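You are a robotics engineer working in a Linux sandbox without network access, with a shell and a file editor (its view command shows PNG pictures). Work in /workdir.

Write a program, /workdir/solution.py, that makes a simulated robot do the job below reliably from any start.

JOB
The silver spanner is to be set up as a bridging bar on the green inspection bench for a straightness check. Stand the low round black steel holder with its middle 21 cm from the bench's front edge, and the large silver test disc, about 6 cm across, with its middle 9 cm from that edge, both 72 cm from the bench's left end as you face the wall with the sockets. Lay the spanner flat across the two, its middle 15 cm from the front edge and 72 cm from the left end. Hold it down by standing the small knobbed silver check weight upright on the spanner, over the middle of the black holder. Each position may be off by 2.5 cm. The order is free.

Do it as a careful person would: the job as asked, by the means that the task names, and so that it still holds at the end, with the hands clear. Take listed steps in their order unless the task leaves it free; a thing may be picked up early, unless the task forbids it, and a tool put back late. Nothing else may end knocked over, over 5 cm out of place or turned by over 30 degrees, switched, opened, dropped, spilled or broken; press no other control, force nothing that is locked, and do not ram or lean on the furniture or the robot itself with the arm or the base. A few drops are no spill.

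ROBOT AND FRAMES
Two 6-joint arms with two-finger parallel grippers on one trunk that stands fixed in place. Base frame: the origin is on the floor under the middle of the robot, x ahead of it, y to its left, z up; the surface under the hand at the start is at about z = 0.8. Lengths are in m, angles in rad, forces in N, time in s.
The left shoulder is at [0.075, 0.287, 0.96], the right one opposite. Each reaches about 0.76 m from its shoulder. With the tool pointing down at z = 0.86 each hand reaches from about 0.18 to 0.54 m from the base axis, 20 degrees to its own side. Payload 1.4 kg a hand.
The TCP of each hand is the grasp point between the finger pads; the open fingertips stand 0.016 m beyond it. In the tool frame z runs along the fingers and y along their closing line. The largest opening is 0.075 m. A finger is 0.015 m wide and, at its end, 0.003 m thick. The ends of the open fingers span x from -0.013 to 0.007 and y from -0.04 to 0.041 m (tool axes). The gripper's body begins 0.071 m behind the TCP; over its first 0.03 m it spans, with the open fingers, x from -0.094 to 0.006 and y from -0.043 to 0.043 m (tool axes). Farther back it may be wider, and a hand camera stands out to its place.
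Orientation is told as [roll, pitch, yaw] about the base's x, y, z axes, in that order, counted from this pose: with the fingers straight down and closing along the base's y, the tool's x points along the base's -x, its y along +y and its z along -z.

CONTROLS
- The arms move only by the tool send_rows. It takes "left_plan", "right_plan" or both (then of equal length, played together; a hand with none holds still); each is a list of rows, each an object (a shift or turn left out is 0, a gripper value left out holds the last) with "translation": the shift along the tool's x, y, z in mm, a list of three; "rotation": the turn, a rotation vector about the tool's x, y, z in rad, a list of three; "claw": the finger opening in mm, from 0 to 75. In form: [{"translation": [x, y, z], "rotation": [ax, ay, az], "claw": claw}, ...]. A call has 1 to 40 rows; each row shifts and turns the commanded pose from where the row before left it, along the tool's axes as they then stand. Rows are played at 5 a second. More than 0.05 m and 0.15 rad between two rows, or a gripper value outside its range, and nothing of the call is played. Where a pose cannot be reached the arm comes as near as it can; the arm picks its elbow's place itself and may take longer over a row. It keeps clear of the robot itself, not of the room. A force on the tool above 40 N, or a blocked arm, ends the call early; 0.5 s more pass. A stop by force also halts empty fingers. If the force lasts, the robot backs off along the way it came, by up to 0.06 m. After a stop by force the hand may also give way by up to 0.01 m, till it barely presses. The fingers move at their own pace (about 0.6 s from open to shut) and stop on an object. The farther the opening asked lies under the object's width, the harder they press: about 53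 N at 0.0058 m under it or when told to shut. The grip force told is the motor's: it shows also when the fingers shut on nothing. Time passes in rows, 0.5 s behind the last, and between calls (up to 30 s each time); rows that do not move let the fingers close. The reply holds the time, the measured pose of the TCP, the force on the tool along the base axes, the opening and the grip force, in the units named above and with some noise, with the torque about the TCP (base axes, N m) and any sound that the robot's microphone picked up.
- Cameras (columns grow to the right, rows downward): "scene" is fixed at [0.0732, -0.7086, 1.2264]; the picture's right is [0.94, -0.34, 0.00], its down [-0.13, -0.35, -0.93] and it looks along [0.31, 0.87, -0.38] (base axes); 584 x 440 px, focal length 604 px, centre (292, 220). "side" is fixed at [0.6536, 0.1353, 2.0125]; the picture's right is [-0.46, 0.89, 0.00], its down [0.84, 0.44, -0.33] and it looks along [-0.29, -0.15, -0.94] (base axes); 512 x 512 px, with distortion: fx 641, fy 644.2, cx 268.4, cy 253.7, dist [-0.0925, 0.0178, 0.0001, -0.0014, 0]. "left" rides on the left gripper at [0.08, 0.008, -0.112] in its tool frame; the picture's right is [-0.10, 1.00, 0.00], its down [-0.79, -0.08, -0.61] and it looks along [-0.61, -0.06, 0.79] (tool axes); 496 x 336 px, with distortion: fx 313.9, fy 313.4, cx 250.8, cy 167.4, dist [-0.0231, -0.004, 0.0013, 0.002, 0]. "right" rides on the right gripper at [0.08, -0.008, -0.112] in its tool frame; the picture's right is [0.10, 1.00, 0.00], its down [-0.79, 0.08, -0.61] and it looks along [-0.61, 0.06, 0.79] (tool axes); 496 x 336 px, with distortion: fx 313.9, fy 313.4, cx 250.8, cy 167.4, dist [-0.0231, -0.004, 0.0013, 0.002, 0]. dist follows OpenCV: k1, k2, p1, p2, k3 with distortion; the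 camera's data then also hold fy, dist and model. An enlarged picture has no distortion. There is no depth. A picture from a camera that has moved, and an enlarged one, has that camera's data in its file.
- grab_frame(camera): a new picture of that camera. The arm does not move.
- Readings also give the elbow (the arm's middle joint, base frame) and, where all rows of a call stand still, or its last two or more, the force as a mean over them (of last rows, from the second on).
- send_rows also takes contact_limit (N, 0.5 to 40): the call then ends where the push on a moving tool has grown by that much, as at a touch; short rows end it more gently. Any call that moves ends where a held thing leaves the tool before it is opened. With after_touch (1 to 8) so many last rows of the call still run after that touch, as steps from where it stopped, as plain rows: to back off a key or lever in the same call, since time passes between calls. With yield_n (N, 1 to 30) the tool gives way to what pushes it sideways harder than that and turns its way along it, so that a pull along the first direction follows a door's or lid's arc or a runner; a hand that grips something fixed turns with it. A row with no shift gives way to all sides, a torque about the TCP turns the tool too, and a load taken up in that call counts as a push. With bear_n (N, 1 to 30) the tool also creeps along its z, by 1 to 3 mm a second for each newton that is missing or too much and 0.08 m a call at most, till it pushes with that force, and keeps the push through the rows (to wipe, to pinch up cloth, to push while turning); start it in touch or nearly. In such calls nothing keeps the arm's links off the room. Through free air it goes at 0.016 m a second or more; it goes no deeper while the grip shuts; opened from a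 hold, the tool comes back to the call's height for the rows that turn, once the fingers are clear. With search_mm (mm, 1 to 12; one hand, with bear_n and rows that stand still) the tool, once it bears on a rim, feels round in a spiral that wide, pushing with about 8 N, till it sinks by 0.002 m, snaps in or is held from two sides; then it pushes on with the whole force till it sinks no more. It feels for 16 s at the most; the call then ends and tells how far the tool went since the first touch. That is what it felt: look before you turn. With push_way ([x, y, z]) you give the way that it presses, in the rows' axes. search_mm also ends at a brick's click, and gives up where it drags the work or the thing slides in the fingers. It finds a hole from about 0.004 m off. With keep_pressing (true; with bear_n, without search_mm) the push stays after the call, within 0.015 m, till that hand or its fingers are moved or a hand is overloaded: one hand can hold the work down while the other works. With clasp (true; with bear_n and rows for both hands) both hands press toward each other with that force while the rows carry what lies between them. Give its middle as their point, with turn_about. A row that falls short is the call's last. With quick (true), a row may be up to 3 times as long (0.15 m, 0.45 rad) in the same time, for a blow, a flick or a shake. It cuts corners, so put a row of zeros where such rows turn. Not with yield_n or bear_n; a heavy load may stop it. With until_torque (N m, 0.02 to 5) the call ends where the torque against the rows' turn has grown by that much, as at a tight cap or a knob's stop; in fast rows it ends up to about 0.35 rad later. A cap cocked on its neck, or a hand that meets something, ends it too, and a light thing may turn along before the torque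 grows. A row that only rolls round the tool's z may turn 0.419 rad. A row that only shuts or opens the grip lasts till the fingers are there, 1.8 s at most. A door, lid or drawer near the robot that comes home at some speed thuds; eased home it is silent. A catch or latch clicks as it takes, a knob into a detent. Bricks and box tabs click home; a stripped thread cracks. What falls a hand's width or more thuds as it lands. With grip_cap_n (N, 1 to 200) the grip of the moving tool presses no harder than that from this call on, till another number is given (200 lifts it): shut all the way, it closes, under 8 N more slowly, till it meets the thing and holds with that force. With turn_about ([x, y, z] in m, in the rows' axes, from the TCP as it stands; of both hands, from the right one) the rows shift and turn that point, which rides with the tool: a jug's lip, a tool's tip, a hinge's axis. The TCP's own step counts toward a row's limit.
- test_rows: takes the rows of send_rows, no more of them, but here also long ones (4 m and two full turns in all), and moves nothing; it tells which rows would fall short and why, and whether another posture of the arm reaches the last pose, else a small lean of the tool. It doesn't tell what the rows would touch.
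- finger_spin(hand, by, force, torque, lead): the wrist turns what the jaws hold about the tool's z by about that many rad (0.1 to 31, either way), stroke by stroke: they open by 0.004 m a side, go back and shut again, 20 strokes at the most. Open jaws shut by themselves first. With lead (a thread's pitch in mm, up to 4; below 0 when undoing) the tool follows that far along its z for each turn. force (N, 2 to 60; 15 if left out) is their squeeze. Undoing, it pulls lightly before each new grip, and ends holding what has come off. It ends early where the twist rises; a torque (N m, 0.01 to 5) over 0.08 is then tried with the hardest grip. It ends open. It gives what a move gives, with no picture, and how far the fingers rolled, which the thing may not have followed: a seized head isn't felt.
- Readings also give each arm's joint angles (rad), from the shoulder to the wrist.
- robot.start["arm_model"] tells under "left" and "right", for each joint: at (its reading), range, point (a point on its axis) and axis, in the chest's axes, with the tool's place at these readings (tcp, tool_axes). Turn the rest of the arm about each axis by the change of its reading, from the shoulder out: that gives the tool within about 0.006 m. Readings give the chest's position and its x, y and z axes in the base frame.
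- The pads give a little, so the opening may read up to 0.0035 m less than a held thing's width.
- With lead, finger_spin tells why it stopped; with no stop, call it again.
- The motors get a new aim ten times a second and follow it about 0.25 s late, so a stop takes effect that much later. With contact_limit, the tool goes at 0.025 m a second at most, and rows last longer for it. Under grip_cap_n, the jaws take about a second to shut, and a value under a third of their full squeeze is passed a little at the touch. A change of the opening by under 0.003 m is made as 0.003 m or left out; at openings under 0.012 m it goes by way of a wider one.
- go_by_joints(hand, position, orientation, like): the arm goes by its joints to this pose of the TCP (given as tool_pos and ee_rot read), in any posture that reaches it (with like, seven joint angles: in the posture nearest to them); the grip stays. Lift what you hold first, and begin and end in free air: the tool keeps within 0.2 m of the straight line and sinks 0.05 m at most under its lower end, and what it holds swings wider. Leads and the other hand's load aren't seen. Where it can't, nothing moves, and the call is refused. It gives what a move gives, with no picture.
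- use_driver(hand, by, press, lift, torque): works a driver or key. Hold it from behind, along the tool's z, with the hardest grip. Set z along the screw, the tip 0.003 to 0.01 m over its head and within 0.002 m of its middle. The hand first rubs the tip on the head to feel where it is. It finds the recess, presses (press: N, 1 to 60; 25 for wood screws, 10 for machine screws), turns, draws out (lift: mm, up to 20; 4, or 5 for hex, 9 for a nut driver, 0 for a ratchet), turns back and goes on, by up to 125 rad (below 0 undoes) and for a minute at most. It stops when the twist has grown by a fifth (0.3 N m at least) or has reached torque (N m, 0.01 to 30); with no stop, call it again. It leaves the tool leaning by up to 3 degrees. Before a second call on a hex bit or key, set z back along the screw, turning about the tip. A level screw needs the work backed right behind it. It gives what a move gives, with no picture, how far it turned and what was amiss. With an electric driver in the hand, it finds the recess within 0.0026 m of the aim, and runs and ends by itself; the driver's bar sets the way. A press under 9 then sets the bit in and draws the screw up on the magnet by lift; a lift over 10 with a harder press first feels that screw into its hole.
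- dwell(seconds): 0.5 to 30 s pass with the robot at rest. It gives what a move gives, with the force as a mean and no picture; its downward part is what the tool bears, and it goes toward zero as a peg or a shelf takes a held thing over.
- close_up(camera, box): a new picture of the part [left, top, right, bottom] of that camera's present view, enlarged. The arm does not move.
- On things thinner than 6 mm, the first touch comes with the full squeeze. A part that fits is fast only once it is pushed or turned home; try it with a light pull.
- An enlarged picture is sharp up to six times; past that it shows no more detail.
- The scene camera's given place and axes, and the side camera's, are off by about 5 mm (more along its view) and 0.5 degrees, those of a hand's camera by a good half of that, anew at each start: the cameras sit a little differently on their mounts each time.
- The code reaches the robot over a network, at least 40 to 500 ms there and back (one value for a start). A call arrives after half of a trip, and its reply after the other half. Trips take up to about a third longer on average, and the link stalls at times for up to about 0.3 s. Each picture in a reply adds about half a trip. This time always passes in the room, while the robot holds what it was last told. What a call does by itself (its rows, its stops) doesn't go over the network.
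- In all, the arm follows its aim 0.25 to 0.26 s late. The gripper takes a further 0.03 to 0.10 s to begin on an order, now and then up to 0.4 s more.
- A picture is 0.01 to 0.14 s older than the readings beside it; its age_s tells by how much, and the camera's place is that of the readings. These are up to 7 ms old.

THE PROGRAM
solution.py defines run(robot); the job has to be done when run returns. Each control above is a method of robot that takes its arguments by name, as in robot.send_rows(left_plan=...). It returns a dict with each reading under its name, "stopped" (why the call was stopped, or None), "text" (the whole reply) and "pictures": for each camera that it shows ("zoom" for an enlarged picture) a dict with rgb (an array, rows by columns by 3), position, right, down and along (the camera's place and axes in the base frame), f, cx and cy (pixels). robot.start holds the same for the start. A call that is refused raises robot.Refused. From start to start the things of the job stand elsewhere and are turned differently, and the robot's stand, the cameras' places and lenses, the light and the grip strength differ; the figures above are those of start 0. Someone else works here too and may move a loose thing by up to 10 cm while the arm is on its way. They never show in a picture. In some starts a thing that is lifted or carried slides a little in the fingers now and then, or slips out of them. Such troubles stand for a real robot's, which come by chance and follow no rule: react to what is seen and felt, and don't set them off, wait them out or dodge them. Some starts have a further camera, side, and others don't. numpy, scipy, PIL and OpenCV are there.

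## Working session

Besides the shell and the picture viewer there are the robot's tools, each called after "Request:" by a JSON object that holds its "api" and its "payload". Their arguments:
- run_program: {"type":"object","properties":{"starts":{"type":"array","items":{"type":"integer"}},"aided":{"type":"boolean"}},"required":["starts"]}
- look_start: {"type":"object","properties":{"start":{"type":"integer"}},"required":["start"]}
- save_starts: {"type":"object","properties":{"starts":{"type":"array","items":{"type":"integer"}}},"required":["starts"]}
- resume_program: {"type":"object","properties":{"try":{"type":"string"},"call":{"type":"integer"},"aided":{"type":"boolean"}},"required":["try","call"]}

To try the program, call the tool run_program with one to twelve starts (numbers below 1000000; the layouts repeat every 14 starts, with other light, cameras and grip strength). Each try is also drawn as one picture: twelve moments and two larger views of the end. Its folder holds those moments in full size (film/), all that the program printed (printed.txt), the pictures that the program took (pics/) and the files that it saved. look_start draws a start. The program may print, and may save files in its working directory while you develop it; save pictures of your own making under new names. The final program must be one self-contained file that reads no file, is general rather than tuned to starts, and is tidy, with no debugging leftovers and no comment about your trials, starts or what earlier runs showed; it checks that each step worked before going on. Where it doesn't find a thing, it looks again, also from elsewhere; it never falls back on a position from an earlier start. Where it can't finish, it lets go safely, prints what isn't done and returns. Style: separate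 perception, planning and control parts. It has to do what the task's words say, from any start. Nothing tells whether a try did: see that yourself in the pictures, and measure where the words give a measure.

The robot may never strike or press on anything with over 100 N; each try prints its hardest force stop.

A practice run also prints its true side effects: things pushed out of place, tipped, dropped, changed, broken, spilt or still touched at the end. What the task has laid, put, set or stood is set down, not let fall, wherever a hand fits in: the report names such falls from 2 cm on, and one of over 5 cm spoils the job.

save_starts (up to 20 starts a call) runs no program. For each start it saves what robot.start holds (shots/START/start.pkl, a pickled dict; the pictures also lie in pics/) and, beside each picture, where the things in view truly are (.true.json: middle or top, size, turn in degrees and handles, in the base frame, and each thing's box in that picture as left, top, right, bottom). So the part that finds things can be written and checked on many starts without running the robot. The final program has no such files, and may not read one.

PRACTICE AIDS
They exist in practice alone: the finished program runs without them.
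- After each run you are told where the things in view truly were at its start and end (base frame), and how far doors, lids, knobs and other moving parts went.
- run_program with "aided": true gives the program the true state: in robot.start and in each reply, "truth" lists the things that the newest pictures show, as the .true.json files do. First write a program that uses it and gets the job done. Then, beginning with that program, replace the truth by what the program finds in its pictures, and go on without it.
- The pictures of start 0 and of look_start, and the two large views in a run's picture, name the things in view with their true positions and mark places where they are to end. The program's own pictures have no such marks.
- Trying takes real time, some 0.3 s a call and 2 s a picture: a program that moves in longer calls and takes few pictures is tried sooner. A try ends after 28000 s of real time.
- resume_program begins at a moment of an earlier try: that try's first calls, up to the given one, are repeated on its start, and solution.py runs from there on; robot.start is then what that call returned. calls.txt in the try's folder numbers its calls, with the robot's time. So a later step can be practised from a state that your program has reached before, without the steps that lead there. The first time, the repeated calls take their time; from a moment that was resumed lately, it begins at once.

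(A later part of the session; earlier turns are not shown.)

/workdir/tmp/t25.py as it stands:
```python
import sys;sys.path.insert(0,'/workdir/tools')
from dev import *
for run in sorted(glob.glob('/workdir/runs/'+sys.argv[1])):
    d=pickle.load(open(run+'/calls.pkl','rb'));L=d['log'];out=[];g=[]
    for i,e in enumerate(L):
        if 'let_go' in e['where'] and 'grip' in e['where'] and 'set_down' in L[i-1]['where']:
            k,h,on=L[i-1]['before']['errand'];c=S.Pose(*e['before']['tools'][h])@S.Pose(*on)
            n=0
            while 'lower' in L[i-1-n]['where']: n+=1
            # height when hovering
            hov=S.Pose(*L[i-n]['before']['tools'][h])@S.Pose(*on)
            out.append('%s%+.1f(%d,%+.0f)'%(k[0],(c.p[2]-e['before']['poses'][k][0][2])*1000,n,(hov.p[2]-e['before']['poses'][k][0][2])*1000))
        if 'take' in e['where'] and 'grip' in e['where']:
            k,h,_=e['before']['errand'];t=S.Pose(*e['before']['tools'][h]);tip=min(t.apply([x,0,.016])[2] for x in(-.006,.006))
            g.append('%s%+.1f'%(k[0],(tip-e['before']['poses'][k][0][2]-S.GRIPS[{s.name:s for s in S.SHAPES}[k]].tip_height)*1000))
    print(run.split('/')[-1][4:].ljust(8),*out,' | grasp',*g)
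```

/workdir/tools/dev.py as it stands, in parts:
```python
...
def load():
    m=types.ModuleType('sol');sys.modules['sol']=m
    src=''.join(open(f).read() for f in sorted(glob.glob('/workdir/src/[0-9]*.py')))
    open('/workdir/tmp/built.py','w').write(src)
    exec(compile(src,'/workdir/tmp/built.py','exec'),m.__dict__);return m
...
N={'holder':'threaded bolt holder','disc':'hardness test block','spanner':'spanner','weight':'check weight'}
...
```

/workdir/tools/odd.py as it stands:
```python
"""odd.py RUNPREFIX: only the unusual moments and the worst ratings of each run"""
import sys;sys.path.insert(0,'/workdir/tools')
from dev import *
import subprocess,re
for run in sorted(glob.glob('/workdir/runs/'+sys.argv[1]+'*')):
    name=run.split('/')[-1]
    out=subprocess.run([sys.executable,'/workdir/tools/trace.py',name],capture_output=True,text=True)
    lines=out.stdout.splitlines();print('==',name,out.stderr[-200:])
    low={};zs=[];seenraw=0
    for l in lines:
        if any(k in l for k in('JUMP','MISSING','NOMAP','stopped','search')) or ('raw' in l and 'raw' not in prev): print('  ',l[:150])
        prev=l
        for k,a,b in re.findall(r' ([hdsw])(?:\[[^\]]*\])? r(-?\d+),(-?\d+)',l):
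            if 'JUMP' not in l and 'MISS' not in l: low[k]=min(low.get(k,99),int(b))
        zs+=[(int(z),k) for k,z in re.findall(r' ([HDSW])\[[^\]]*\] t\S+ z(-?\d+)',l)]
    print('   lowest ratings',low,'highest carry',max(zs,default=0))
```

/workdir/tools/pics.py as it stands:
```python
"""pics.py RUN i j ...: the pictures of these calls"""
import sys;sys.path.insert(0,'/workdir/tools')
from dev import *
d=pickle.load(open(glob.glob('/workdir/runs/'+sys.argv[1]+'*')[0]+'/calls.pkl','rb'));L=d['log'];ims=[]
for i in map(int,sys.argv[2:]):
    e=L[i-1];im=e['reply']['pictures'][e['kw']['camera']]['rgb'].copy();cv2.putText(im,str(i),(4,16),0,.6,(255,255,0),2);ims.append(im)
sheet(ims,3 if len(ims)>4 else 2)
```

```bash
cd /workdir; python3 tools/odd.py 019 | cut -c1-170; python3 tmp/t25.py '019*' | cut -c1-200 | tail -30
```

```text
== 019_start22 
   90 r reach map d[7 66 0] r-1,0,88/1.0 MISSING
   95 r inspect map d[1 1 0] r-1,1,76/1.0 JUMP65
   lowest ratings {'h': 44, 'd': 55, 's': 73, 'w': 56} highest carry (37, 'W')
== 019_start27 
   lowest ratings {'h': 60, 'd': 71, 's': 76, 'w': 57} highest carry (37, 'S')
== 019_start28 
   58 r reach NOMAP h[-2 -2 0] r25,82,83/1.0
   lowest ratings {'h': 49, 'd': 50, 's': 77, 'w': 50} highest carry (36, 'W')
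== 019_start29 
   146 229 l carry/settle 4 cmd [ 4.7 -1.1 41.6] got [-0.3 -1.  24.7] F [1 0 -3] w 0.0 stopped in row 4 (left hand): the held thing left the tool; the co
   178 272 l carry 4 cmd [  0.4 -46.3   0.1] got [  3.7 -44.5   4.1] F [-0 0 0] w 0.0 stopped in row 4 (left hand): the held thing left the tool; the com
   183 l inspect map h[-1 2 0] r11,12/0.5 MISSING d[-3 1 0] r62,64,64/0.9 s[-1 1 1] r-1,25,69/1.0 JUMP22
   lowest ratings {'h': 74, 'd': 66, 's': 77, 'w': 54} highest carry (38, 'W')
== 019_start30 
   58 r reach map h[0 2 0] r0,1,72/1.0 JUMP88
   67 l reach NOMAP h[1 0 0] r84,88,89/1.0
   71 l reach NOMAP h[1 -3 0] r45,86,87/1.0
   lowest ratings {'h': 51, 'w': 53, 'd': 60, 's': 71} highest carry (38, 'W')
== 019_start31 
   88 r inspect map h[6 0 0] r46,76,76/1.0 JUMP7
   lowest ratings {'h': 56, 'd': 69, 's': 76, 'w': 58} highest carry (39, 'W')
start22  h-1.1(3,+6) d-1.3(3,+7) s-0.7(3,+8) w-0.3(2,+7)  | grasp h+2.2 d-1.3 s+2.1 w-1.2
start27  h-1.1(3,+7) d-0.8(3,+8) s-0.5(2,+9) w-1.2(3,+8)  | grasp h-1.9 d+1.5 s+2.2 w-1.8
start28  h-1.3(3,+9) d-0.9(3,+8) s+0.4(2,+8) w-1.2(3,+9)  | grasp h-0.0 d+0.3 s+2.0 w-0.2
start29  h-2.1(3,+7) d+0.0(2,+9) s-1.3(3,+8) w+0.2(2,+7)  | grasp h+1.1 d-2.0 s+1.5 s+1.4 s+1.1 w-0.6
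start30  h-1.3(3,+7) w-1.0(3,+7) d-0.1(2,+7) s-0.0(2,+7) w-1.7(3,+9)  | grasp h+0.8 w-0.8 d+1.8 s+2.0 w+0.0
start31  h+1.0(2,+8) h-0.8(3,+8) d+1.2(2,+8) s+0.4(2,+8) w+1.0(2,+7)  | grasp h+1.4 h-1.1 d-0.3 s+1.7 w+0.7
```

```bash
cd /workdir; python3 tools/trace.py 019_start29 176 215 | cut -c1-170;  python3 tools/trace.py 019_start31 70 100 -m | cut -c1-170; python3 tools/pics.py 019_start29 183 186
```

```text
178 272 l carry 4 cmd [  0.4 -46.3   0.1] got [  3.7 -44.5   4.1] F [-0 0 0] w 0.0 stopped in row 4 (left hand): the held thing left the tool; the comman
183 l inspect map h[-1 2 0] r11,12/0.5 MISSING d[-3 1 0] r62,64,64/0.9 s[-1 1 1] r-1,25,69/1.0 JUMP22
186 l inspect map h[-1 3 0] r75,76,77/0.5
190 r reach map s[-2 0 1] r78,82,82/0.5
193 r reach map s[-3 0 1] r79,80,80/0.6
202 r check_hold  S[-3 -2 1] t1/1 z17
206 r check_hold  S[-3 -2 2] t1/1 z35
209 r check_hold map S[-4 -0 1] t1/2 z34
212 r check_hold  S[-4 -0 1] t2/1 z25
70 108 r carry/settle 1 cmd [ 3.7 -0.8 -6.7] got [3.6 0.1 1.2] F [0 1 -3] w 49.7 
72 r check_hold  H[5 1 1] t0/0 z24 r88,88/0.8
73 111 r carry 4 cmd [-38.   12.5  11.5] got [-37.6   6.4   2.3] F [-5 -3 -5] w 49.7 
74 113 r carry 4 cmd [-37.1  13.1  -0.5] got [-34.   11.6   1.5] F [5 3 -3] w 49.7 
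75 114 r carry 4 cmd [-30.7   4.3  -1.3] got [-32.3   5.   -1.7] F [7 4 -4] w 49.7 
77 r check_hold map H[0 -2 1] t0/0 z27 r88,88/0.8
78 118 r set_down/settle 4 cmd [ -4.8   1.7 -29.8] got [  0.4   3.6 -15.8] F [4 3 -2] w 49.7 
79 119 r set_down/settle 1 cmd [-1.1 -1.2 -3.1] got [-1.3 -0.1 -2.5] F [4 2 -1] w 49.7 
81 r check_hold  H[0 -2 1] t0/0 z8 r88,87/0.8
82 122 r set_down/lower 4 cmd [  0.5  -2.3 -10.4] got [ 1.5 -1.  -7.3] F [1 1 0] w 49.7 
83 123 r set_down/lower 1 cmd [-0.1  0.  -3. ] got [ 0.   1.6 -0.1] F [-2 -1 1] w 49.7 
84 124 r let_go/grip 1 cmd [0. 0. 0.] got [5.1 2.5 1.9] F [-2 -1 1] w 74.5 
85 126 r let_go 5 cmd [-9.2 -1.4 75.2] got [-10.5  -4.   61.7] F [3 0 -2] w 74.5 
86 128 r travel/travel 7 cmd [-106.6  -31.4   13.8] got [-96.3 -33.3  49.6] F [-2 -2 -1] w 74.5 
88 r inspect map h[6 0 0] r46,76,76/1.0 JUMP7
89 132 r travel/travel 5 cmd [ 92.3  31.3 -60.7] got [ 95.7  35.  -50.4] F [-2 0 1] w 74.5 
91 r reach map h[6 -1 0] r87,90,90/1.0
92 135 r reach/settle 5 cmd [  5.4  -3.1 -37.6] got [  8.7  -2.7 -33.6] F [-1 1 2] w 74.5 
94 r reach map h[6 -1 0] r87,88,88/1.0
95 138 r reach/settle 3 cmd [  2.3   2.3 -20.4] got [  2.8   2.  -20.2] F [-2 0 2] w 74.5 
96 140 r reach/settle 4 cmd [ 3.8  2.2 -3.3] got [ 0.7  0.4 -7.1] F [-5 -3 1] w 74.5 
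97 141 r take/grip 1 cmd [0. 0. 0.] got [1.2 1.  0.7] F [-4 -3 1] w 49.7 
99 r check_hold  H[6 -0 -0] t0/0 z-0 r94,95/0.8
```

View /workdir/tmp/a.png

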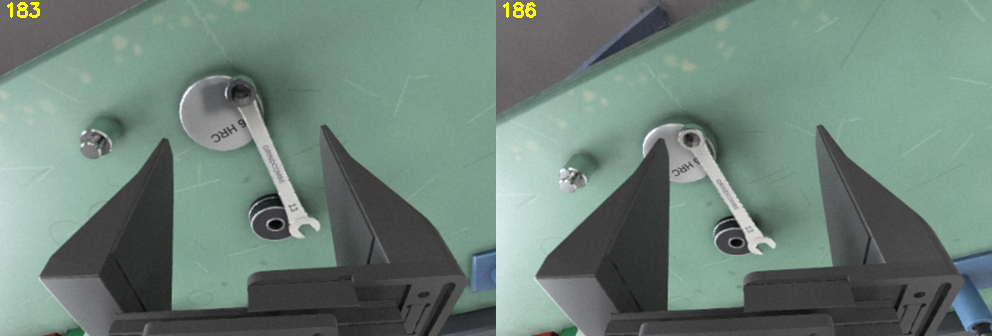

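```bash
cd /workdir; cat > tmp/t43.py <<'E'
import sys;sys.path.insert(0,'/workdir/tools')
from dev import *
import collections
R=collections.defaultdict(list)
for run in sorted(glob.glob('/workdir/runs/'+sys.argv[1])):
    try: d=pickle.load(open(run+'/calls.pkl','rb'))
    except Exception: continue
    L=d['log']
    for i,e in enumerate(L):
        er=e['before'].get('errand')
        if e['call']=='send_rows' and 'let_go' in e['where'] and 'grip' in e['where'] and 'set_down' in L[i-1]['where']:
            h=er[1];j=(np.array(e['reply'][h+'_tool_pos'])-L[i-1]['reply'][h+'_tool_pos'])*1000
            def truth(rng):
                for k in rng:
                    for t in L[k]['reply'].get('truth',[]) if L[k]['call']=='grab_frame' else []:
                        if t['name']==N[er[0]]: return np.array(t['centre']),k
                return None,None
            a,ka=truth(range(i,0,-1));b,kb=truth(range(i,len(L)))
            if b is None: continue
            last=[k for k in range(ka,0,-1) if 't' in L[k]['reply']][0]
            moved=(np.array(L[i-1]['reply'][h+'_tool_pos'])-L[last]['reply'][h+'_tool_pos'])*1000
            res=(b-a)*1000-moved
            R[er[0]].append(np.r_[np.hypot(*j[:2]),np.hypot(*res[:2])])
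            if np.hypot(*res[:2])>3 or np.hypot(*j[:2])>3.5: print(run[14:],i+1,er[0],h,'jump',j,'thing moved beyond tool',res[:2],'F',L[i-1]['reply'][h+'_ft_force'],'x%.2f'%b[0],'dt %.1f'%(e['reply']['t']-L[i-1]['reply']['t']))
for k,a in R.items(): a=np.array(a);print(k,len(a),'median',np.median(a,0),'max',a.max(0))
E
python3 tmp/t43.py '01[2-9]*'
```

```text
012_start3 62 holder right jump [3.4 2.  0.9] thing moved beyond tool [0.5 0.7] F [-1.4, -0.2, 1.1] x0.50 dt 1.3
012_start3 87 holder right jump [3.9 2.1 0.9] thing moved beyond tool [0.3 0.9] F [-2.3, -1.0, 1.5] x0.49 dt 1.3
012_start3 113 disc right jump [4.  4.7 3.6] thing moved beyond tool [-1.4  0.2] F [-3.0, -2.9, 2.9] x0.37 dt 1.3
012_start4 62 holder left jump [ 3.4 -3.4  2.8] thing moved beyond tool [ 0.3 -0.3] F [-0.9, 1.6, 0.5] x0.49 dt 1.0
012_start4 96 disc right jump [4.6 4.2 1.8] thing moved beyond tool [ 1.4 -1.3] F [0.0, -1.3, 0.1] x0.37 dt 1.0
012_start7 64 holder left jump [ 2.6 -3.6  1.5] thing moved beyond tool [-1.1 -0.6] F [-0.1, 1.1, 0.8] x0.44 dt 1.2
012_start7 97 disc right jump [5.5 3.7 2.8] thing moved beyond tool [0.3 1.3] F [1.2, 1.4, 0.4] x0.32 dt 1.0
012_start8 91 disc right jump [6.4 4.9 2.2] thing moved beyond tool [ 0.7 -0.6] F [-0.2, -0.8, 4.4] x0.37 dt 1.2
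012_start9 119 disc right jump [3.7 4.3 4.9] thing moved beyond tool [ 1.4 -0.3] F [0.2, -0.9, 1.7] x0.32 dt 1.2
013_start10 60 holder left jump [ 3.  -2.8  1.3] thing moved beyond tool [ 0.1 -1. ] F [-1.4, 1.9, 0.7] x0.49 dt 1.1
013_start10 89 disc right jump [6.5 5.1 1.9] thing moved beyond tool [0.7 0.6] F [-1.9, -0.7, 1.6] x0.37 dt 1.1
013_start11 73 holder left jump [ 4.3 -3.8  2.5] thing moved beyond tool [0.6 0.1] F [1.5, 0.1, -0.1] x0.49 dt 1.2
013_start11 106 disc right jump [6.4 6.1 4.1] thing moved beyond tool [ 0.2 -0.9] F [-0.4, 0.1, 2.1] x0.37 dt 1.1
013_start13 59 holder right jump [5.3 1.8 1.9] thing moved beyond tool [-0.3  0.5] F [2.7, 1.8, 5.1] x0.50 dt 1.2
013_start13 87 disc right jump [6.1 4.2 1.8] thing moved beyond tool [-0.3 -0.6] F [-0.3, 0.5, 3.4] x0.37 dt 1.2
014_start14 96 disc right jump [4.8 5.1 2.6] thing moved beyond tool [-0.9  0.6] F [-0.7, -0.2, 2.3] x0.32 dt 1.3
014_start17 118 disc right jump [6.1 5.1 4.4] thing moved beyond tool [-0.3  1. ] F [-1.9, -1.3, 0.9] x0.37 dt 1.0
014_start19 62 holder right jump [4.  1.9 2.2] thing moved beyond tool [0.2 1.4] F [-0.7, -1.2, 0.8] x0.55 dt 1.0
014_start19 109 disc right jump [5.5 4.1 4. ] thing moved beyond tool [0.4 0.1] F [-0.8, 0.3, 0.5] x0.42 dt 0.9
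015_start17 88 holder right jump [3.4 2.6 0.8] thing moved beyond tool [ 0.8 -0.6] F [-5.0, -2.7, 1.0] x0.49 dt 1.0
015_start17 125 disc right jump [7.1 6.  4.1] thing moved beyond tool [-1.1  1.5] F [-0.7, -0.3, 1.0] x0.37 dt 1.0
016_start15 84 holder left jump [ 4.  -3.5  3. ] thing moved beyond tool [-0.3 -1.3] F [-11.3, 8.8, -0.2] x0.50 dt 1.3
016_start15 122 disc right jump [4.2 3.6 1.6] thing moved beyond tool [ 0.8 -1.4] F [-0.9, -0.6, 2.3] x0.37 dt 1.4
016_start16 92 holder right jump [4.3 1.3 1.8] thing moved beyond tool [ 2.1 -1.8] F [0.0, -0.4, 3.2] x0.50 dt 1.0
016_start16 156 disc right jump [3.7 2.3 0. ] thing moved beyond tool [ 1.1 -0.4] F [0.9, -0.2, 3.6] x0.37 dt 1.1
016_start16 251 spanner right jump [ 0.1 12.8  2. ] thing moved beyond tool [-0.6  2.2] F [6.0, 5.2, 7.3] x0.42 dt 1.0
016_start18 131 disc right jump [6.4 5.5 0.6] thing moved beyond tool [ 0.4 -0.1] F [-1.7, -1.2, 3.6] x0.37 dt 1.2
016_start18 258 weight right jump [0.5 0.4 0.4] thing moved beyond tool [-14.   -1.3] F [-2.2, -0.3, 3.0] x0.45 dt 1.3
017_start16 88 holder right jump [4.3 2.  1.9] thing moved beyond tool [-0.6 -0.3] F [0.4, -0.1, 0.3] x0.50 dt 1.0
017_start16 153 disc right jump [8.6 5.8 3.6] thing moved beyond tool [-0.2  0.6] F [-2.4, -2.0, 4.6] x0.37 dt 1.0
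017_start16 261 weight right jump [ 0.  -0.1  0.1] thing moved beyond tool [-7.  -2.1] F [-1.8, 0.3, 2.9] x0.45 dt 1.1
017_start20 92 holder left jump [ 4.4 -4.3  5.3] thing moved beyond tool [-0.3 -0.8] F [-2.8, 2.3, -1.0] x0.55 dt 1.1
017_start20 129 disc right jump [6.9 3.8 3.5] thing moved beyond tool [-0.8  0.7] F [-0.3, -0.1, 0.2] x0.42 dt 1.1
017_start20 256 weight right jump [ 0.9  0.4 -3.1] thing moved beyond tool [4.6 1.2] F [0.2, -0.8, 4.7] x0.45 dt 1.1
017_start20 302 weight right jump [ 0.  -0.2  0. ] thing moved beyond tool [-3.9 -0.5] F [-0.2, 0.1, 2.8] x0.45 dt 1.1
017_start21 126 disc right jump [6.1 3.8 3.2] thing moved beyond tool [ 1.7 -1. ] F [0.6, -1.4, 1.4] x0.32 dt 1.1
017_start21 238 weight right jump [ 0.4  0.1 -1.3] thing moved beyond tool [-4.  -1.7] F [-1.2, 0.0, 2.5] x0.46 dt 1.1
018_start22 97 holder right jump [5.3 2.8 1.3] thing moved beyond tool [-0.1 -0.2] F [1.5, 0.4, 2.6] x0.50 dt 1.3
018_start22 150 disc right jump [6.  3.9 1.6] thing moved beyond tool [-0.9  2.3] F [-2.0, -1.3, 4.5] x0.37 dt 1.3
018_start23 83 holder left jump [ 5.1 -3.6  1.4] thing moved beyond tool [0.7 0. ] F [-2.4, 2.2, -1.2] x0.44 dt 1.2
018_start23 118 disc right jump [4.  3.9 4.5] thing moved beyond tool [0.1 0. ] F [0.0, -1.1, 3.1] x0.32 dt 1.1
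018_start23 233 weight right jump [ 0.   0.  -0.5] thing moved beyond tool [12.6  0.3] F [-2.3, -0.3, 3.5] x0.47 dt 1.3
018_start23 304 weight right jump [-0.5 -0.3 -0.7] thing moved beyond tool [-16.9  -3.2] F [-1.3, -0.7, 3.0] x0.46 dt 1.3
018_start24 123 disc right jump [4.6 4.2 1.3] thing moved beyond tool [ 0.2 -0.3] F [-0.4, -0.6, 1.7] x0.37 dt 1.0
018_start25 82 holder left jump [ 4.6 -4.4  2.9] thing moved beyond tool [0.3 0.1] F [-0.3, -0.8, 0.7] x0.49 dt 1.5
018_start25 123 disc right jump [6.9 6.2 2.3] thing moved beyond tool [-0.6  0.3] F [0.0, 0.6, 4.7] x0.37 dt 1.4
018_start26 124 disc right jump [4.9 4.2 2. ] thing moved beyond tool [-1.6  2.1] F [-0.5, -0.3, 0.9] x0.42 dt 1.1
019_start22 83 holder right jump [4.3 2.  1.2] thing moved beyond tool [0.7 0.2] F [-1.1, -0.7, 1.2] x0.50 dt 1.3
019_start27 83 holder right jump [3.9 1.5 1. ] thing moved beyond tool [ 0.  -0.7] F [0.9, 0.1, 2.7] x0.50 dt 1.4
019_start27 121 disc right jump [6.6 4.4 2.2] thing moved beyond tool [ 0.3 -0.5] F [-1.8, -1.6, 1.2] x0.37 dt 1.5
019_start28 86 holder right jump [2.9 2.  2.8] thing moved beyond tool [ 0.6 -0.3] F [-1.0, -0.5, 1.0] x0.44 dt 1.1
019_start28 122 disc right jump [5.8 7.  3. ] thing moved beyond tool [0.2 0. ] F [-1.7, -2.0, 3.9] x0.32 dt 1.1
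019_start29 92 holder left jump [ 3.1 -2.7  1.3] thing moved beyond tool [-0.6 -0.3] F [-0.9, 1.0, 0.0] x0.49 dt 1.3
019_start29 128 disc right jump [6.2 6.  2.6] thing moved beyond tool [-1.2  0.9] F [0.1, 0.0, 3.6] x0.37 dt 1.2
019_start30 100 holder left jump [ 4.2 -3.7  3.3] thing moved beyond tool [ 1.  -0.8] F [0.9, -0.6, 0.7] x0.50 dt 1.3
019_start30 176 disc right jump [7.9 4.2 3. ] thing moved beyond tool [ 0.6 -0.2] F [0.0, 1.1, 3.4] x0.37 dt 1.0
019_start31 84 holder right jump [5.1 2.5 1.9] thing moved beyond tool [0.5 0.4] F [-1.9, -1.2, 0.7] x0.50 dt 1.1
019_start31 152 disc right jump [6.4 4.8 3.5] thing moved beyond tool [-0.3 -0.5] F [-2.2, -1.7, 1.5] x0.37 dt 1.1
holder 32 median [4.4 0.7] max [6.4 2.8]
disc 30 median [7.3 1. ] max [10.4  2.6]
spanner 32 median [0.7 0.8] max [12.8  2.3]
weight 42 median [0.7 0.8] max [ 2.4 17.2]
```

```bash
cd /workdir; python3 tools/trace.py 019_start31 55 160 | cut -c1-120; python3 tools/pics.py 019_start31 77 88; python3 - <<'E'
import pickle,numpy as np
np.set_printoptions(precision=1,suppress=True)
d=pickle.load(open('/workdir/runs/019_start31/calls.pkl','rb'));L=d['log']
for i,e in enumerate(L):
    for n in e['notes']:
        if n[0]=='p' and i<130: print(i,n[1],n[2]*1000)
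print(L[80]['before']['corner'])
E
```

```text
55 r survey 
58 r reach map h[7 0 0] r88,89,89/1.0
62 r reach map h[5 0 0] r68,78,79/1.0
67 r check_hold  H[2 1 -0] t0/1 z-0 r72,87/0.7
72 r check_hold  H[5 1 1] t0/0 z24 r88,88/0.8
77 r check_hold map H[0 -2 1] t0/0 z27 r88,88/0.8
81 r check_hold  H[0 -2 1] t0/0 z8 r88,87/0.8
88 r inspect map h[6 0 0] r46,76,76/1.0 JUMP7
91 r reach map h[6 -1 0] r87,90,90/1.0
94 r reach map h[6 -1 0] r87,88,88/1.0
99 r check_hold  H[6 -0 -0] t0/0 z-0 r94,95/0.8
103 r check_hold  H[6 0 -0] t0/0 z27 r95,90/0.8
106 r check_hold map H[6 -1 -0] t0/0 z26 r95,89/0.8
110 r check_hold  H[4 0 -0] t0/0 z8 r94,89/0.8
118 r inspect map h[6 -0 0] r75,78,78/1.0
121 r reach map d[4 -1 0] r82,85,86/0.9
125 r reach map d[5 -1 0] r75,77,77/1.0
130 r check_hold  D[5 -1 0] t0/0 z-0 r79,81/0.8
135 r check_hold  D[6 -0 1] t0/1 z22 r59,56/0.7
146 r check_hold map D[2 -4 2] t0/1 z26 r63,84/0.7
149 r check_hold  D[2 -5 1] t0/0 z8 r67,83/0.7
156 r inspect map d[5 -2 0] r43,74,75/1.0
58 True [-2.6  0.3  0.8 -1.   3.5  0.6]
62 True [-1.5  0.4  0.   4.3 -1.1  1. ]
77 True [ 0.7 -1.5  1.1 -2.6 -2.4  0.6]
88 True [ 0.3 -0.8 -0.1 -0.1  1.  -2.6]
91 True [-1.1  0.4  0.2 -0.8 -0.5  4.6]
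94 True [-0.5  0.7  0.8 -1.4 -0.8  2.8]
106 True [-0.4 -0.3  0.4 -2.3  3.3  3.2]
118 True [ 0.4 -0.7 -0.2 -1.8 -0.1 -2.6]
121 True [ 0.3  0.5  0.9 -0.3  0.9  3.2]
125 True [ 1.1 -0.5  0.8 -1.5  1.4 -2. ]
(array([0.3, 0.7, 0.8]), array([[ 1., -0.,  0.],
       [ 0.,  1.,  0.],
       [ 0.,  0.,  1.]]))
```

View /workdir/tmp/a.png

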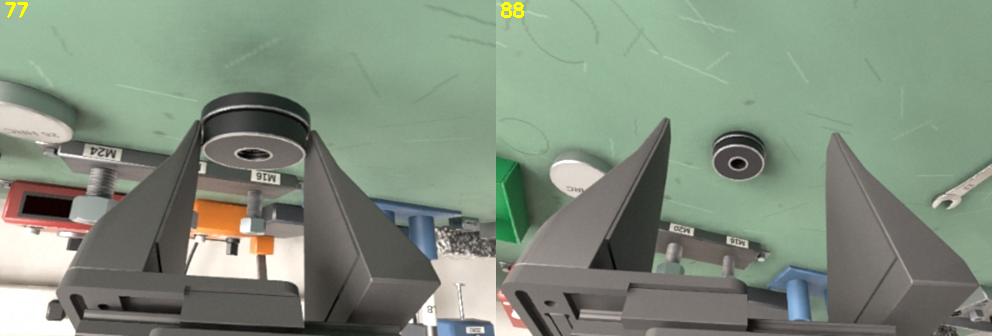

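Request:
{"api": "run_program", "payload": {"starts": [32,33,34,35,36,37,38,39,40,41], "aided": true}}

```text
start 32: the program ran to its end; ended at 333 s after 218 calls; force stops 0; side effects: none; picture: runs/020_start32/film.png
truly, at the start (base frame, m): threaded bolt holder middle [0.624, 0.06, 0.809], turned 133.0 degrees; inspection bench front top [0.42, -0.05, 0.8], turned -90.0 degrees; hardness test block middle [0.582, -0.068, 0.807], turned 153.0 degrees; spanner middle [0.438, 0.157, 0.804], turned 0.0 degrees; check weight middle [0.324, -0.123, 0.818], turned -89.0 degrees; m-sixteen test stud middle [0.69, 0.159, 0.933], turned -90.0 degrees; m-sixteen test stud middle [0.69, 0.229, 0.933], turned -90.0 degrees; m-sixteen test stud middle [0.69, 0.299, 0.933], turned -90.0 degrees; m-twenty-four gauged nut middle [0.68, -0.145, 0.855], turned -90.0 degrees; m-sixteen gauged nut middle [0.68, 0.005, 0.853], turned -90.0 degrees; bare steel zero plate middle [0.61, 0.384, 0.807], turned -83.0 degrees; stud rack middle [0.69, 0.229, 0.834], turned -90.0 degrees; m-twenty gauged nut middle [0.68, -0.07, 0.854], turned -90.0 degrees
truly, at the end (base frame, m): threaded bolt holder middle [0.493, -0.055, 0.809], turned 116.0 degrees; inspection bench front top [0.42, -0.05, 0.8], turned -90.0 degrees; hardness test block middle [0.371, -0.05, 0.807], turned 168.0 degrees; spanner middle [0.426, -0.053, 0.82], turned -2.0 degrees; check weight middle [0.492, -0.054, 0.841], turned -93.0 degrees; m-sixteen hex nut middle [0.622, 0.487, 0.81], turned -67.0 degrees; m-sixteen hex nut middle [0.622, 0.549, 0.81], turned -54.0 degrees; bare steel zero plate middle [0.61, 0.384, 0.807], turned -83.0 degrees; m-sixteen hex nut middle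 [0.622, 0.611, 0.81], turned -38.0 degrees; sample tray middle [0.65, 0.549, 0.812], turned -90.0 degrees; m-sixteen hex nut middle [0.678, 0.487, 0.81], turned -55.0 degrees; sorting tray middle [0.67, -0.53, 0.815], turned -90.0 degrees; m-sixteen hex nut middle [0.678, 0.549, 0.81], turned -67.0 degrees; sorting tray middle [0.67, -0.34, 0.815], turned -90.0 degrees
truly, parts that move: torque checker power switch turns from 0 (shut) to 90 (open) degrees: 0 at the start, 0 to 0 on the way, 0 at the end; coating thickness gauge power switch turns from 0 (shut) to 90 (open) degrees: 0 at the start, 0 to 0 on the way, 0 at the end; coating thickness gauge zero button slides from 0 (shut) to 4 (open) mm: -0 at the start, -0 to -0 on the way, -0 at the end; torque checker clear button slides from 0 (shut) to 4 (open) mm: -0 at the start, -0 to -0 on the way, -0 at the end
The bridging bar is set up.

start 33: the program ran to its end; ended at 274 s after 213 calls; force stops 0; side effects: none; picture: runs/020_start33/film.png
truly, at the start (base frame, m): threaded bolt holder middle [0.625, -0.05, 0.809], turned -41.0 degrees; inspection bench front top [0.47, -0.1, 0.8], turned -90.0 degrees; hardness test block middle [0.663, -0.245, 0.807], turned -60.0 degrees; spanner middle [0.493, 0.022, 0.804], turned 0.0 degrees; check weight middle [0.409, -0.315, 0.818], turned -158.0 degrees
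truly, at the end (base frame, m): threaded bolt holder middle [0.545, -0.104, 0.809], turned -44.0 degrees; inspection bench front top [0.47, -0.1, 0.8], turned -90.0 degrees; hardness test block middle [0.423, -0.101, 0.807], turned -21.0 degrees; spanner middle [0.482, -0.099, 0.82], turned 0.0 degrees; check weight middle [0.548, -0.099, 0.841], turned -148.0 degrees; m-sixteen hex nut middle [0.672, 0.458, 0.81], turned -54.0 degrees; torque wrench head middle [0.4, -0.806, 0.807], turned to 0.0 degrees (shut 0.0, open 14.0); m-sixteen hex nut middle [0.672, 0.396, 0.81], turned -67.0 degrees; sample tray middle [0.7, 0.458, 0.812], turned -90.0 degrees
truly, parts that move: torque wrench head turns from 0 (shut) to 14 (open) degrees: 0 at the start, 0 to 0 on the way, 0 at the end; torque checker power switch turns from 0 (shut) to 90 (open) degrees: 0 at the start, 0 to 0 on the way, 0 at the end; coating thickness gauge power switch turns from 0 (shut) to 90 (open) degrees: 0 at the start, 0 to 0 on the way, 0 at the end; coating thickness gauge zero button slides from 0 (shut) to 4 (open) mm: -0 at the start, -0 to -0 on the way, -0 at the end; torque checker clear button slides from 0 (shut) to 4 (open) mm: -0 at the start, -0 to -0 on the way, -0 at the end; torque checker hexagon turns from 0 (shut) to 12 (open) degrees: 0 at the start, 0 to 0 on the way, 0 at the end
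the holder is not where it was seen; looking again
The bridging bar is set up.

start 34: the program ran to its end; ended at 314 s after 215 calls; force stops 0; side effects: none; picture: runs/020_start34/film.png
truly, at the start (base frame, m): threaded bolt holder middle [0.679, 0.038, 0.809], turned -13.0 degrees; inspection bench front top [0.47, -0.1, 0.8], turned -90.0 degrees; hardness test block middle [0.653, -0.182, 0.807], turned -142.0 degrees; spanner middle [0.539, 0.098, 0.804], turned 0.0 degrees; check weight middle [0.425, -0.194, 0.818], turned 29.0 degrees; m-twenty-four gauged nut middle [0.73, -0.195, 0.855], turned -90.0 degrees; m-sixteen test stud middle [0.74, 0.122, 0.933], turned -90.0 degrees; m-sixteen test stud middle [0.74, 0.192, 0.933], turned -90.0 degrees; m-twenty gauged nut middle [0.73, -0.12, 0.854], turned -90.0 degrees
truly, at the end (base frame, m): threaded bolt holder middle [0.547, -0.109, 0.809], turned -11.0 degrees; inspection bench front top [0.47, -0.1, 0.8], turned -90.0 degrees; hardness test block middle [0.422, -0.103, 0.807], turned -140.0 degrees; spanner middle [0.484, -0.108, 0.82], turned -2.0 degrees; check weight middle [0.55, -0.109, 0.841], turned 19.0 degrees; torque wrench head middle [0.4, -0.806, 0.807], turned to 0.0 degrees (shut 0.0, open 14.0)
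truly, parts that move: torque wrench head turns from 0 (shut) to 14 (open) degrees: 0 at the start, 0 to 0 on the way, 0 at the end; coating thickness gauge power switch turns from 0 (shut) to 90 (open) degrees: 0 at the start, 0 to 0 on the way, 0 at the end; coating thickness gauge zero button slides from 0 (shut) to 4 (open) mm: -0 at the start, -0 to -0 on the way, -0 at the end; coating probe arm turns from 0 (shut) to 70 (open) degrees: 70 at the start, 70 to 70 on the way, 70 at the end; torque checker power switch turns from 0 (shut) to 90 (open) degrees: 0 at the start, 0 to 0 on the way, 0 at the end; torque checker clear button slides from 0 (shut) to 4 (open) mm: -0 at the start, -0 to -0 on the way, -0 at the end; demagnetiser power switch turns from 0 (shut) to 90 (open) degrees: 0 at the start, 0 to 0 on the way, 0 at the end
The bridging bar is set up.

start 35: the program ran to its end; ended at 281 s after 209 calls; force stops 0; side effects: none; picture: runs/020_start35/film.png
truly, at the start (base frame, m): threaded bolt holder middle [0.54, 0.006, 0.809], turned -35.0 degrees; inspection bench front top [0.37, -0.1, 0.8], turned -90.0 degrees; hardness test block middle [0.568, -0.15, 0.807], turned 176.0 degrees; spanner middle [0.379, 0.101, 0.804], turned 0.0 degrees; check weight middle [0.255, -0.129, 0.818], turned 20.0 degrees; m-twenty-four gauged nut middle [0.63, -0.195, 0.855], turned -90.0 degrees; m-twenty gauged nut middle [0.63, -0.12, 0.854], turned -90.0 degrees; m-sixteen test stud middle [0.64, 0.119, 0.933], turned -90.0 degrees; m-sixteen gauged nut middle [0.63, -0.045, 0.853], turned -90.0 degrees; m-sixteen test stud middle [0.64, 0.189, 0.933], turned -90.0 degrees; m-sixteen test stud middle [0.64, 0.259, 0.933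], turned -90.0 degrees; stud rack middle [0.64, 0.189, 0.834], turned -90.0 degrees; bare steel zero plate middle [0.56, 0.344, 0.807], turned -83.0 degrees; sorting tray middle [0.62, -0.39, 0.815], turned -90.0 degrees
truly, at the end (base frame, m): threaded bolt holder middle [0.444, -0.1, 0.809], turned -49.0 degrees; inspection bench front top [0.37, -0.1, 0.8], turned -90.0 degrees; hardness test block middle [0.324, -0.095, 0.807], turned -134.0 degrees; spanner middle [0.377, -0.097, 0.82], turned -1.0 degrees; check weight middle [0.446, -0.098, 0.841], turned -23.0 degrees; m-sixteen hex nut middle [0.572, 0.509, 0.81], turned -54.0 degrees; m-sixteen hex nut middle [0.572, 0.447, 0.81], turned -67.0 degrees; m-sixteen hex nut middle [0.572, 0.571, 0.81], turned -38.0 degrees; bare steel zero plate middle [0.56, 0.344, 0.807], turned -83.0 degrees; sample tray middle [0.6, 0.509, 0.812], turned -90.0 degrees; sorting tray middle [0.62, -0.39, 0.815], turned -90.0 degrees; m-sixteen hex nut middle [0.628, 0.509, 0.81], turned -67.0 degrees; m-sixteen hex nut middle [0.628, 0.447, 0.81], turned -55.0 degrees; m-sixteen hex nut middle [0.628, 0.571, 0.81], turned -81.0 degrees; m-sixteen hex bolt middle [0.62, -0.58, 0.813], turned -170.0 degrees; sorting tray middle [0.62, -0.58, 0.815], turned -90.0 degrees
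truly, parts that move: coating thickness gauge power switch turns from 0 (shut) to 90 (open) degrees: 0 at the start, 0 to 0 on the way, 0 at the end; coating thickness gauge zero button slides from 0 (shut) to 4 (open) mm: -0 at the start, -0 to -0 on the way, -0 at the end; torque checker power switch turns from 0 (shut) to 90 (open) degrees: 0 at the start, 0 to 0 on the way, 0 at the end
The bridging bar is set up.

start 36: the program ran to its end; ended at 265 s after 219 calls; force stops 0; side effects: none; picture: runs/020_start36/film.png
truly, at the start (base frame, m): threaded bolt holder middle [0.563, -0.121, 0.809], turned -4.0 degrees; inspection bench front top [0.42, -0.1, 0.8], turned -90.0 degrees; hardness test block middle [0.554, -0.205, 0.807], turned -7.0 degrees; spanner middle [0.494, 0.126, 0.804], turned 0.0 degrees; check weight middle [0.331, -0.163, 0.818], turned 125.0 degrees; m-twenty-four gauged nut middle [0.68, -0.195, 0.855], turned -90.0 degrees; m-twenty gauged nut middle [0.68, -0.12, 0.854], turned -90.0 degrees; m-sixteen gauged nut middle [0.68, -0.045, 0.853], turned -90.0 degrees; sorting tray middle [0.67, -0.39, 0.815], turned -90.0 degrees; m-sixteen test stud middle [0.71, 0.09, 0.933], turned -90.0 degrees
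truly, at the end (base frame, m): threaded bolt holder middle [0.496, -0.099, 0.809], turned -13.0 degrees; inspection bench front top [0.42, -0.1, 0.8], turned -90.0 degrees; hardness test block middle [0.371, -0.101, 0.807], turned 11.0 degrees; spanner middle [0.432, -0.099, 0.82], turned 2.0 degrees; check weight middle [0.496, -0.097, 0.841], turned 123.0 degrees; sample tray middle [0.67, 0.48, 0.812], turned -90.0 degrees; sorting tray middle [0.67, -0.39, 0.815], turned -90.0 degrees; bare steel zero plate middle [0.63, 0.315, 0.807], turned -83.0 degrees
truly, parts that move: coating thickness gauge zero button slides from 0 (shut) to 4 (open) mm: -0 at the start, -0 to -0 on the way, -0 at the end; coating thickness gauge power switch turns from 0 (shut) to 90 (open) degrees: 0 at the start, 0 to 0 on the way, 0 at the end; torque checker power switch turns from 0 (shut) to 90 (open) degrees: 0 at the start, 0 to 0 on the way, 0 at the end; height comparator plunger switch turns from 0 (shut) to 90 (open) degrees: 0 at the start, 0 to 0 on the way, 0 at the end
the right arm did not finish a move: stopped in row 4 (right hand): the held thing left the tool; the commanded pose is now the measured one; looking again
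The bridging bar is set up.

start 37: the program ran to its end; ended at 299 s after 205 calls; force stops 0; side effects: none; picture: runs/020_start37/film.png
truly, at the start (base frame, m): threaded bolt holder middle [0.493, 0.012, 0.809], turned -142.0 degrees; inspection bench front top [0.37, -0.05, 0.8], turned -90.0 degrees; hardness test block middle [0.57, -0.205, 0.807], turned 179.0 degrees; spanner middle [0.341, 0.181, 0.804], turned 0.0 degrees; check weight middle [0.287, -0.146, 0.818], turned 106.0 degrees; m-twenty-four gauged nut middle [0.63, -0.145, 0.855], turned -90.0 degrees; m-twenty gauged nut middle [0.63, -0.07, 0.854], turned -90.0 degrees; bare steel zero plate middle [0.6, 0.365, 0.807], turned -83.0 degrees; m-sixteen hex nut middle [0.612, 0.468, 0.81], turned -67.0 degrees; m-sixteen hex nut middle [0.612, 0.53, 0.81], turned -54.0 degrees; m-sixteen gauged nut middle [0.63, 0.005, 0.853], turned -90.0 degrees; sorting tray middle [0.62, -0.34, 0.815], turned -90.0 degrees; m-sixteen hex nut middle [0.612, 0.592, 0.81], turned -38.0 degrees; sample tray middle [0.64, 0.53, 0.812], turned -90.0 degrees; m-sixteen hex nut middle [0.668, 0.468, 0.81], turned -55.0 degrees; m-sixteen test stud middle [0.68, 0.28, 0.933], turned -90.0 degrees
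truly, at the end (base frame, m): threaded bolt holder middle [0.439, -0.051, 0.809], turned -151.0 degrees; inspection bench front top [0.37, -0.05, 0.8], turned -90.0 degrees; hardness test block middle [0.319, -0.049, 0.807], turned -71.0 degrees; spanner middle [0.372, -0.049, 0.82], turned 0.0 degrees; check weight middle [0.439, -0.048, 0.841], turned 91.0 degrees; m-sixteen hex bolt middle [0.62, -0.53, 0.813], turned -170.0 degrees; m-sixteen hex nut middle [0.612, 0.53, 0.81], turned -54.0 degrees; sorting tray middle [0.62, -0.53, 0.815], turned -90.0 degrees; sorting tray middle [0.62, -0.34, 0.815], turned -90.0 degrees; bare steel zero plate middle [0.6, 0.365, 0.807], turned -83.0 degrees; m-sixteen hex nut middle [0.612, 0.592, 0.81], turned -38.0 degrees; sample tray middle [0.64, 0.53, 0.812], turned -90.0 degrees; m-sixteen hex nut middle [0.668, 0.53, 0.81], turned -67.0 degrees
truly, parts that move: demagnetiser power switch turns from 0 (shut) to 90 (open) degrees: 0 at the start, 0 to 0 on the way, 0 at the end; coating thickness gauge zero button slides from 0 (shut) to 4 (open) mm: -0 at the start, -0 to -0 on the way, -0 at the end; torque checker power switch turns from 0 (shut) to 90 (open) degrees: 0 at the start, 0 to 0 on the way, 0 at the end; coating thickness gauge power switch turns from 0 (shut) to 90 (open) degrees: 0 at the start, 0 to 0 on the way, 0 at the end; torque checker clear button slides from 0 (shut) to 4 (open) mm: -0 at the start, -0 to -0 on the way, -0 at the end
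The bridging bar is set up.

start 38: the program ran to its end; ended at 360 s after 226 calls; force stops 0; side effects: none; picture: runs/020_start38/film.png
truly, at the start (base frame, m): threaded bolt holder middle [0.59, 0.043, 0.809], turned 77.0 degrees; inspection bench front top [0.42, -0.05, 0.8], turned -90.0 degrees; hardness test block middle [0.584, -0.12, 0.807], turned 44.0 degrees; spanner middle [0.447, 0.086, 0.804], turned 0.0 degrees; check weight middle [0.327, -0.181, 0.818], turned 114.0 degrees; m-twenty-four gauged nut middle [0.68, -0.145, 0.855], turned -90.0 degrees; m-twenty gauged nut middle [0.68, -0.07, 0.854], turned -90.0 degrees
truly, at the end (base frame, m): threaded bolt holder middle [0.493, -0.052, 0.809], turned 65.0 degrees; inspection bench front top [0.42, -0.05, 0.8], turned -90.0 degrees; hardness test block middle [0.37, -0.051, 0.807], turned 64.0 degrees; spanner middle [0.426, -0.05, 0.82], turned 0.0 degrees; check weight middle [0.493, -0.05, 0.841], turned 121.0 degrees; torque wrench head middle [0.35, -0.756, 0.807], turned to 0.0 degrees (shut 0.0, open 14.0); m-sixteen hex nut middle [0.622, 0.498, 0.81], turned -67.0 degrees; bare steel zero plate middle [0.61, 0.395, 0.807], turned -83.0 degrees; m-sixteen hex nut middle [0.622, 0.56, 0.81], turned -54.0 degrees; m-sixteen hex nut middle [0.622, 0.622, 0.81], turned -38.0 degrees; sample tray middle [0.65, 0.56, 0.812], turned -90.0 degrees; m-sixteen hex bolt middle [0.67, -0.53, 0.813], turned -170.0 degrees; m-sixteen hex nut middle [0.678, 0.498, 0.81], turned -55.0 degrees; sorting tray middle [0.67, -0.53, 0.815], turned -90.0 degrees; m-sixteen hex nut middle [0.678, 0.56, 0.81], turned -67.0 degrees; sorting tray middle [0.67, -0.34, 0.815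], turned -90.0 degrees
truly, parts that move: torque wrench head turns from 0 (shut) to 14 (open) degrees: 0 at the start, 0 to 0 on the way, 0 at the end; coating thickness gauge power switch turns from 0 (shut) to 90 (open) degrees: 0 at the start, 0 to 0 on the way, 0 at the end; coating thickness gauge zero button slides from 0 (shut) to 4 (open) mm: -0 at the start, -0 to -0 on the way, -0 at the end; torque checker power switch turns from 0 (shut) to 90 (open) degrees: 0 at the start, 0 to 0 on the way, 0 at the end; torque checker clear button slides from 0 (shut) to 4 (open) mm: -0 at the start, -0 to -0 on the way, -0 at the end
the spanner is not where it was seen; looking again
The bridging bar is set up.

start 39: the program ran to its end; ended at 284 s after 216 calls; force stops 0; side effects: none; picture: runs/020_start39/film.png
truly, at the start (base frame, m): threaded bolt holder middle [0.576, 0.012, 0.809], turned -169.0 degrees; inspection bench front top [0.42, -0.05, 0.8], turned -90.0 degrees; hardness test block middle [0.603, -0.1, 0.807], turned -2.0 degrees; spanner middle [0.385, 0.271, 0.804], turned 0.0 degrees; check weight middle [0.315, -0.154, 0.818], turned 134.0 degrees; m-twenty-four gauged nut middle [0.68, -0.145, 0.855], turned -90.0 degrees; bare steel zero plate middle [0.61, 0.394, 0.807], turned -83.0 degrees; m-twenty gauged nut middle [0.68, -0.07, 0.854], turned -90.0 degrees; m-sixteen hex nut middle [0.622, 0.497, 0.81], turned -67.0 degrees; m-sixteen hex nut middle [0.622, 0.559, 0.81], turned -54.0 degrees; m-sixteen gauged nut middle [0.68, 0.005, 0.853], turned -90.0 degrees; sample tray middle [0.65, 0.559, 0.812], turned -90.0 degrees
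truly, at the end (base frame, m): threaded bolt holder middle [0.496, -0.053, 0.809], turned -171.0 degrees; inspection bench front top [0.42, -0.05, 0.8], turned -90.0 degrees; hardness test block middle [0.372, -0.05, 0.807], turned 16.0 degrees; spanner middle [0.432, -0.052, 0.82], turned -1.0 degrees; check weight middle [0.495, -0.052, 0.841], turned 133.0 degrees; torque wrench head middle [0.35, -0.756, 0.807], turned to 0.0 degrees (shut 0.0, open 14.0); m-sixteen hex bolt middle [0.67, -0.53, 0.813], turned -170.0 degrees; sorting tray middle [0.67, -0.53, 0.815], turned -90.0 degrees; sorting tray middle [0.67, -0.34, 0.815], turned -90.0 degrees
truly, parts that move: torque wrench head turns from 0 (shut) to 14 (open) degrees: 0 at the start, 0 to 0 on the way, 0 at the end; coating thickness gauge power switch turns from 0 (shut) to 90 (open) degrees: 0 at the start, 0 to 0 on the way, 0 at the end; torque checker power switch turns from 0 (shut) to 90 (open) degrees: 0 at the start, 0 to 0 on the way, 0 at the end; coating thickness gauge zero button slides from 0 (shut) to 4 (open) mm: -0 at the start, -0 to -0 on the way, -0 at the end
The bridging bar is set up.

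start 40: the program ran to its end; ended at 286 s after 216 calls; force stops 0; side effects: none; picture: runs/020_start40/film.png
truly, at the start (base frame, m): threaded bolt holder middle [0.616, 0.066, 0.809], turned -81.0 degrees; inspection bench front top [0.47, 0.0, 0.8], turned -90.0 degrees; hardness test block middle [0.607, -0.102, 0.807], turned 66.0 degrees; spanner middle [0.462, 0.132, 0.804], turned 0.0 degrees; check weight middle [0.399, -0.159, 0.818], turned 67.0 degrees; m-twenty-four gauged nut middle [0.73, -0.095, 0.855], turned -90.0 degrees
truly, at the end (base frame, m): threaded bolt holder middle [0.547, -0.005, 0.809], turned -91.0 degrees; inspection bench front top [0.47, 0.0, 0.8], turned -90.0 degrees; hardness test block middle [0.421, 0.002, 0.807], turned 86.0 degrees; spanner middle [0.48, -0.002, 0.82], turned -2.0 degrees; check weight middle [0.544, -0.003, 0.841], turned 76.0 degrees; torque wrench head middle [0.4, -0.706, 0.807], turned to 0.0 degrees (shut 0.0, open 14.0)
truly, parts that move: torque wrench head turns from 0 (shut) to 14 (open) degrees: 0 at the start, 0 to 0 on the way, 0 at the end; coating thickness gauge power switch turns from 0 (shut) to 90 (open) degrees: 0 at the start, 0 to 0 on the way, 0 at the end; coating thickness gauge zero button slides from 0 (shut) to 4 (open) mm: -0 at the start, -0 to -0 on the way, -0 at the end; torque checker power switch turns from 0 (shut) to 90 (open) degrees: 0 at the start, 0 to 0 on the way, 0 at the end; demagnetiser power switch turns from 0 (shut) to 90 (open) degrees: 0 at the start, 0 to 0 on the way, 0 at the end
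The bridging bar is set up.

start 41: the program ran to its end; ended at 266 s after 207 calls; force stops 0; side effects: none; picture: runs/020_start41/film.png
truly, at the start (base frame, m): threaded bolt holder middle [0.573, -0.057, 0.809], turned -121.0 degrees; inspection bench front top [0.42, -0.1, 0.8], turned -90.0 degrees; hardness test block middle [0.546, -0.199, 0.807], turned -101.0 degrees; spanner middle [0.48, 0.057, 0.804], turned 0.0 degrees; check weight middle [0.388, -0.273, 0.818], turned 43.0 degrees; m-twenty-four gauged nut middle [0.68, -0.195, 0.855], turned -90.0 degrees; m-twenty gauged nut middle [0.68, -0.12, 0.854], turned -90.0 degrees; m-sixteen gauged nut middle [0.68, -0.045, 0.853], turned -90.0 degrees; sorting tray middle [0.67, -0.39, 0.815], turned -90.0 degrees
truly, at the end (base frame, m): threaded bolt holder middle [0.494, -0.104, 0.809], turned -123.0 degrees; inspection bench front top [0.42, -0.1, 0.8], turned -90.0 degrees; hardness test block middle [0.371, -0.102, 0.807], turned -95.0 degrees; spanner middle [0.426, -0.102, 0.82], turned -1.0 degrees; check weight middle [0.494, -0.103, 0.841], turned 49.0 degrees; sorting tray middle [0.67, -0.39, 0.815], turned -90.0 degrees
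truly, parts that move: demagnetiser power switch turns from 0 (shut) to 90 (open) degrees: 0 at the start, 0 to 0 on the way, 0 at the end; coating thickness gauge power switch turns from 0 (shut) to 90 (open) degrees: 0 at the start, 0 to 0 on the way, 0 at the end; coating thickness gauge zero button slides from 0 (shut) to 4 (open) mm: -0 at the start, -0 to -0 on the way, -0 at the end; torque checker power switch turns from 0 (shut) to 90 (open) degrees: 0 at the start, 0 to 0 on the way, 0 at the end
the holder is not where it was seen; looking again
The bridging bar is set up.
```

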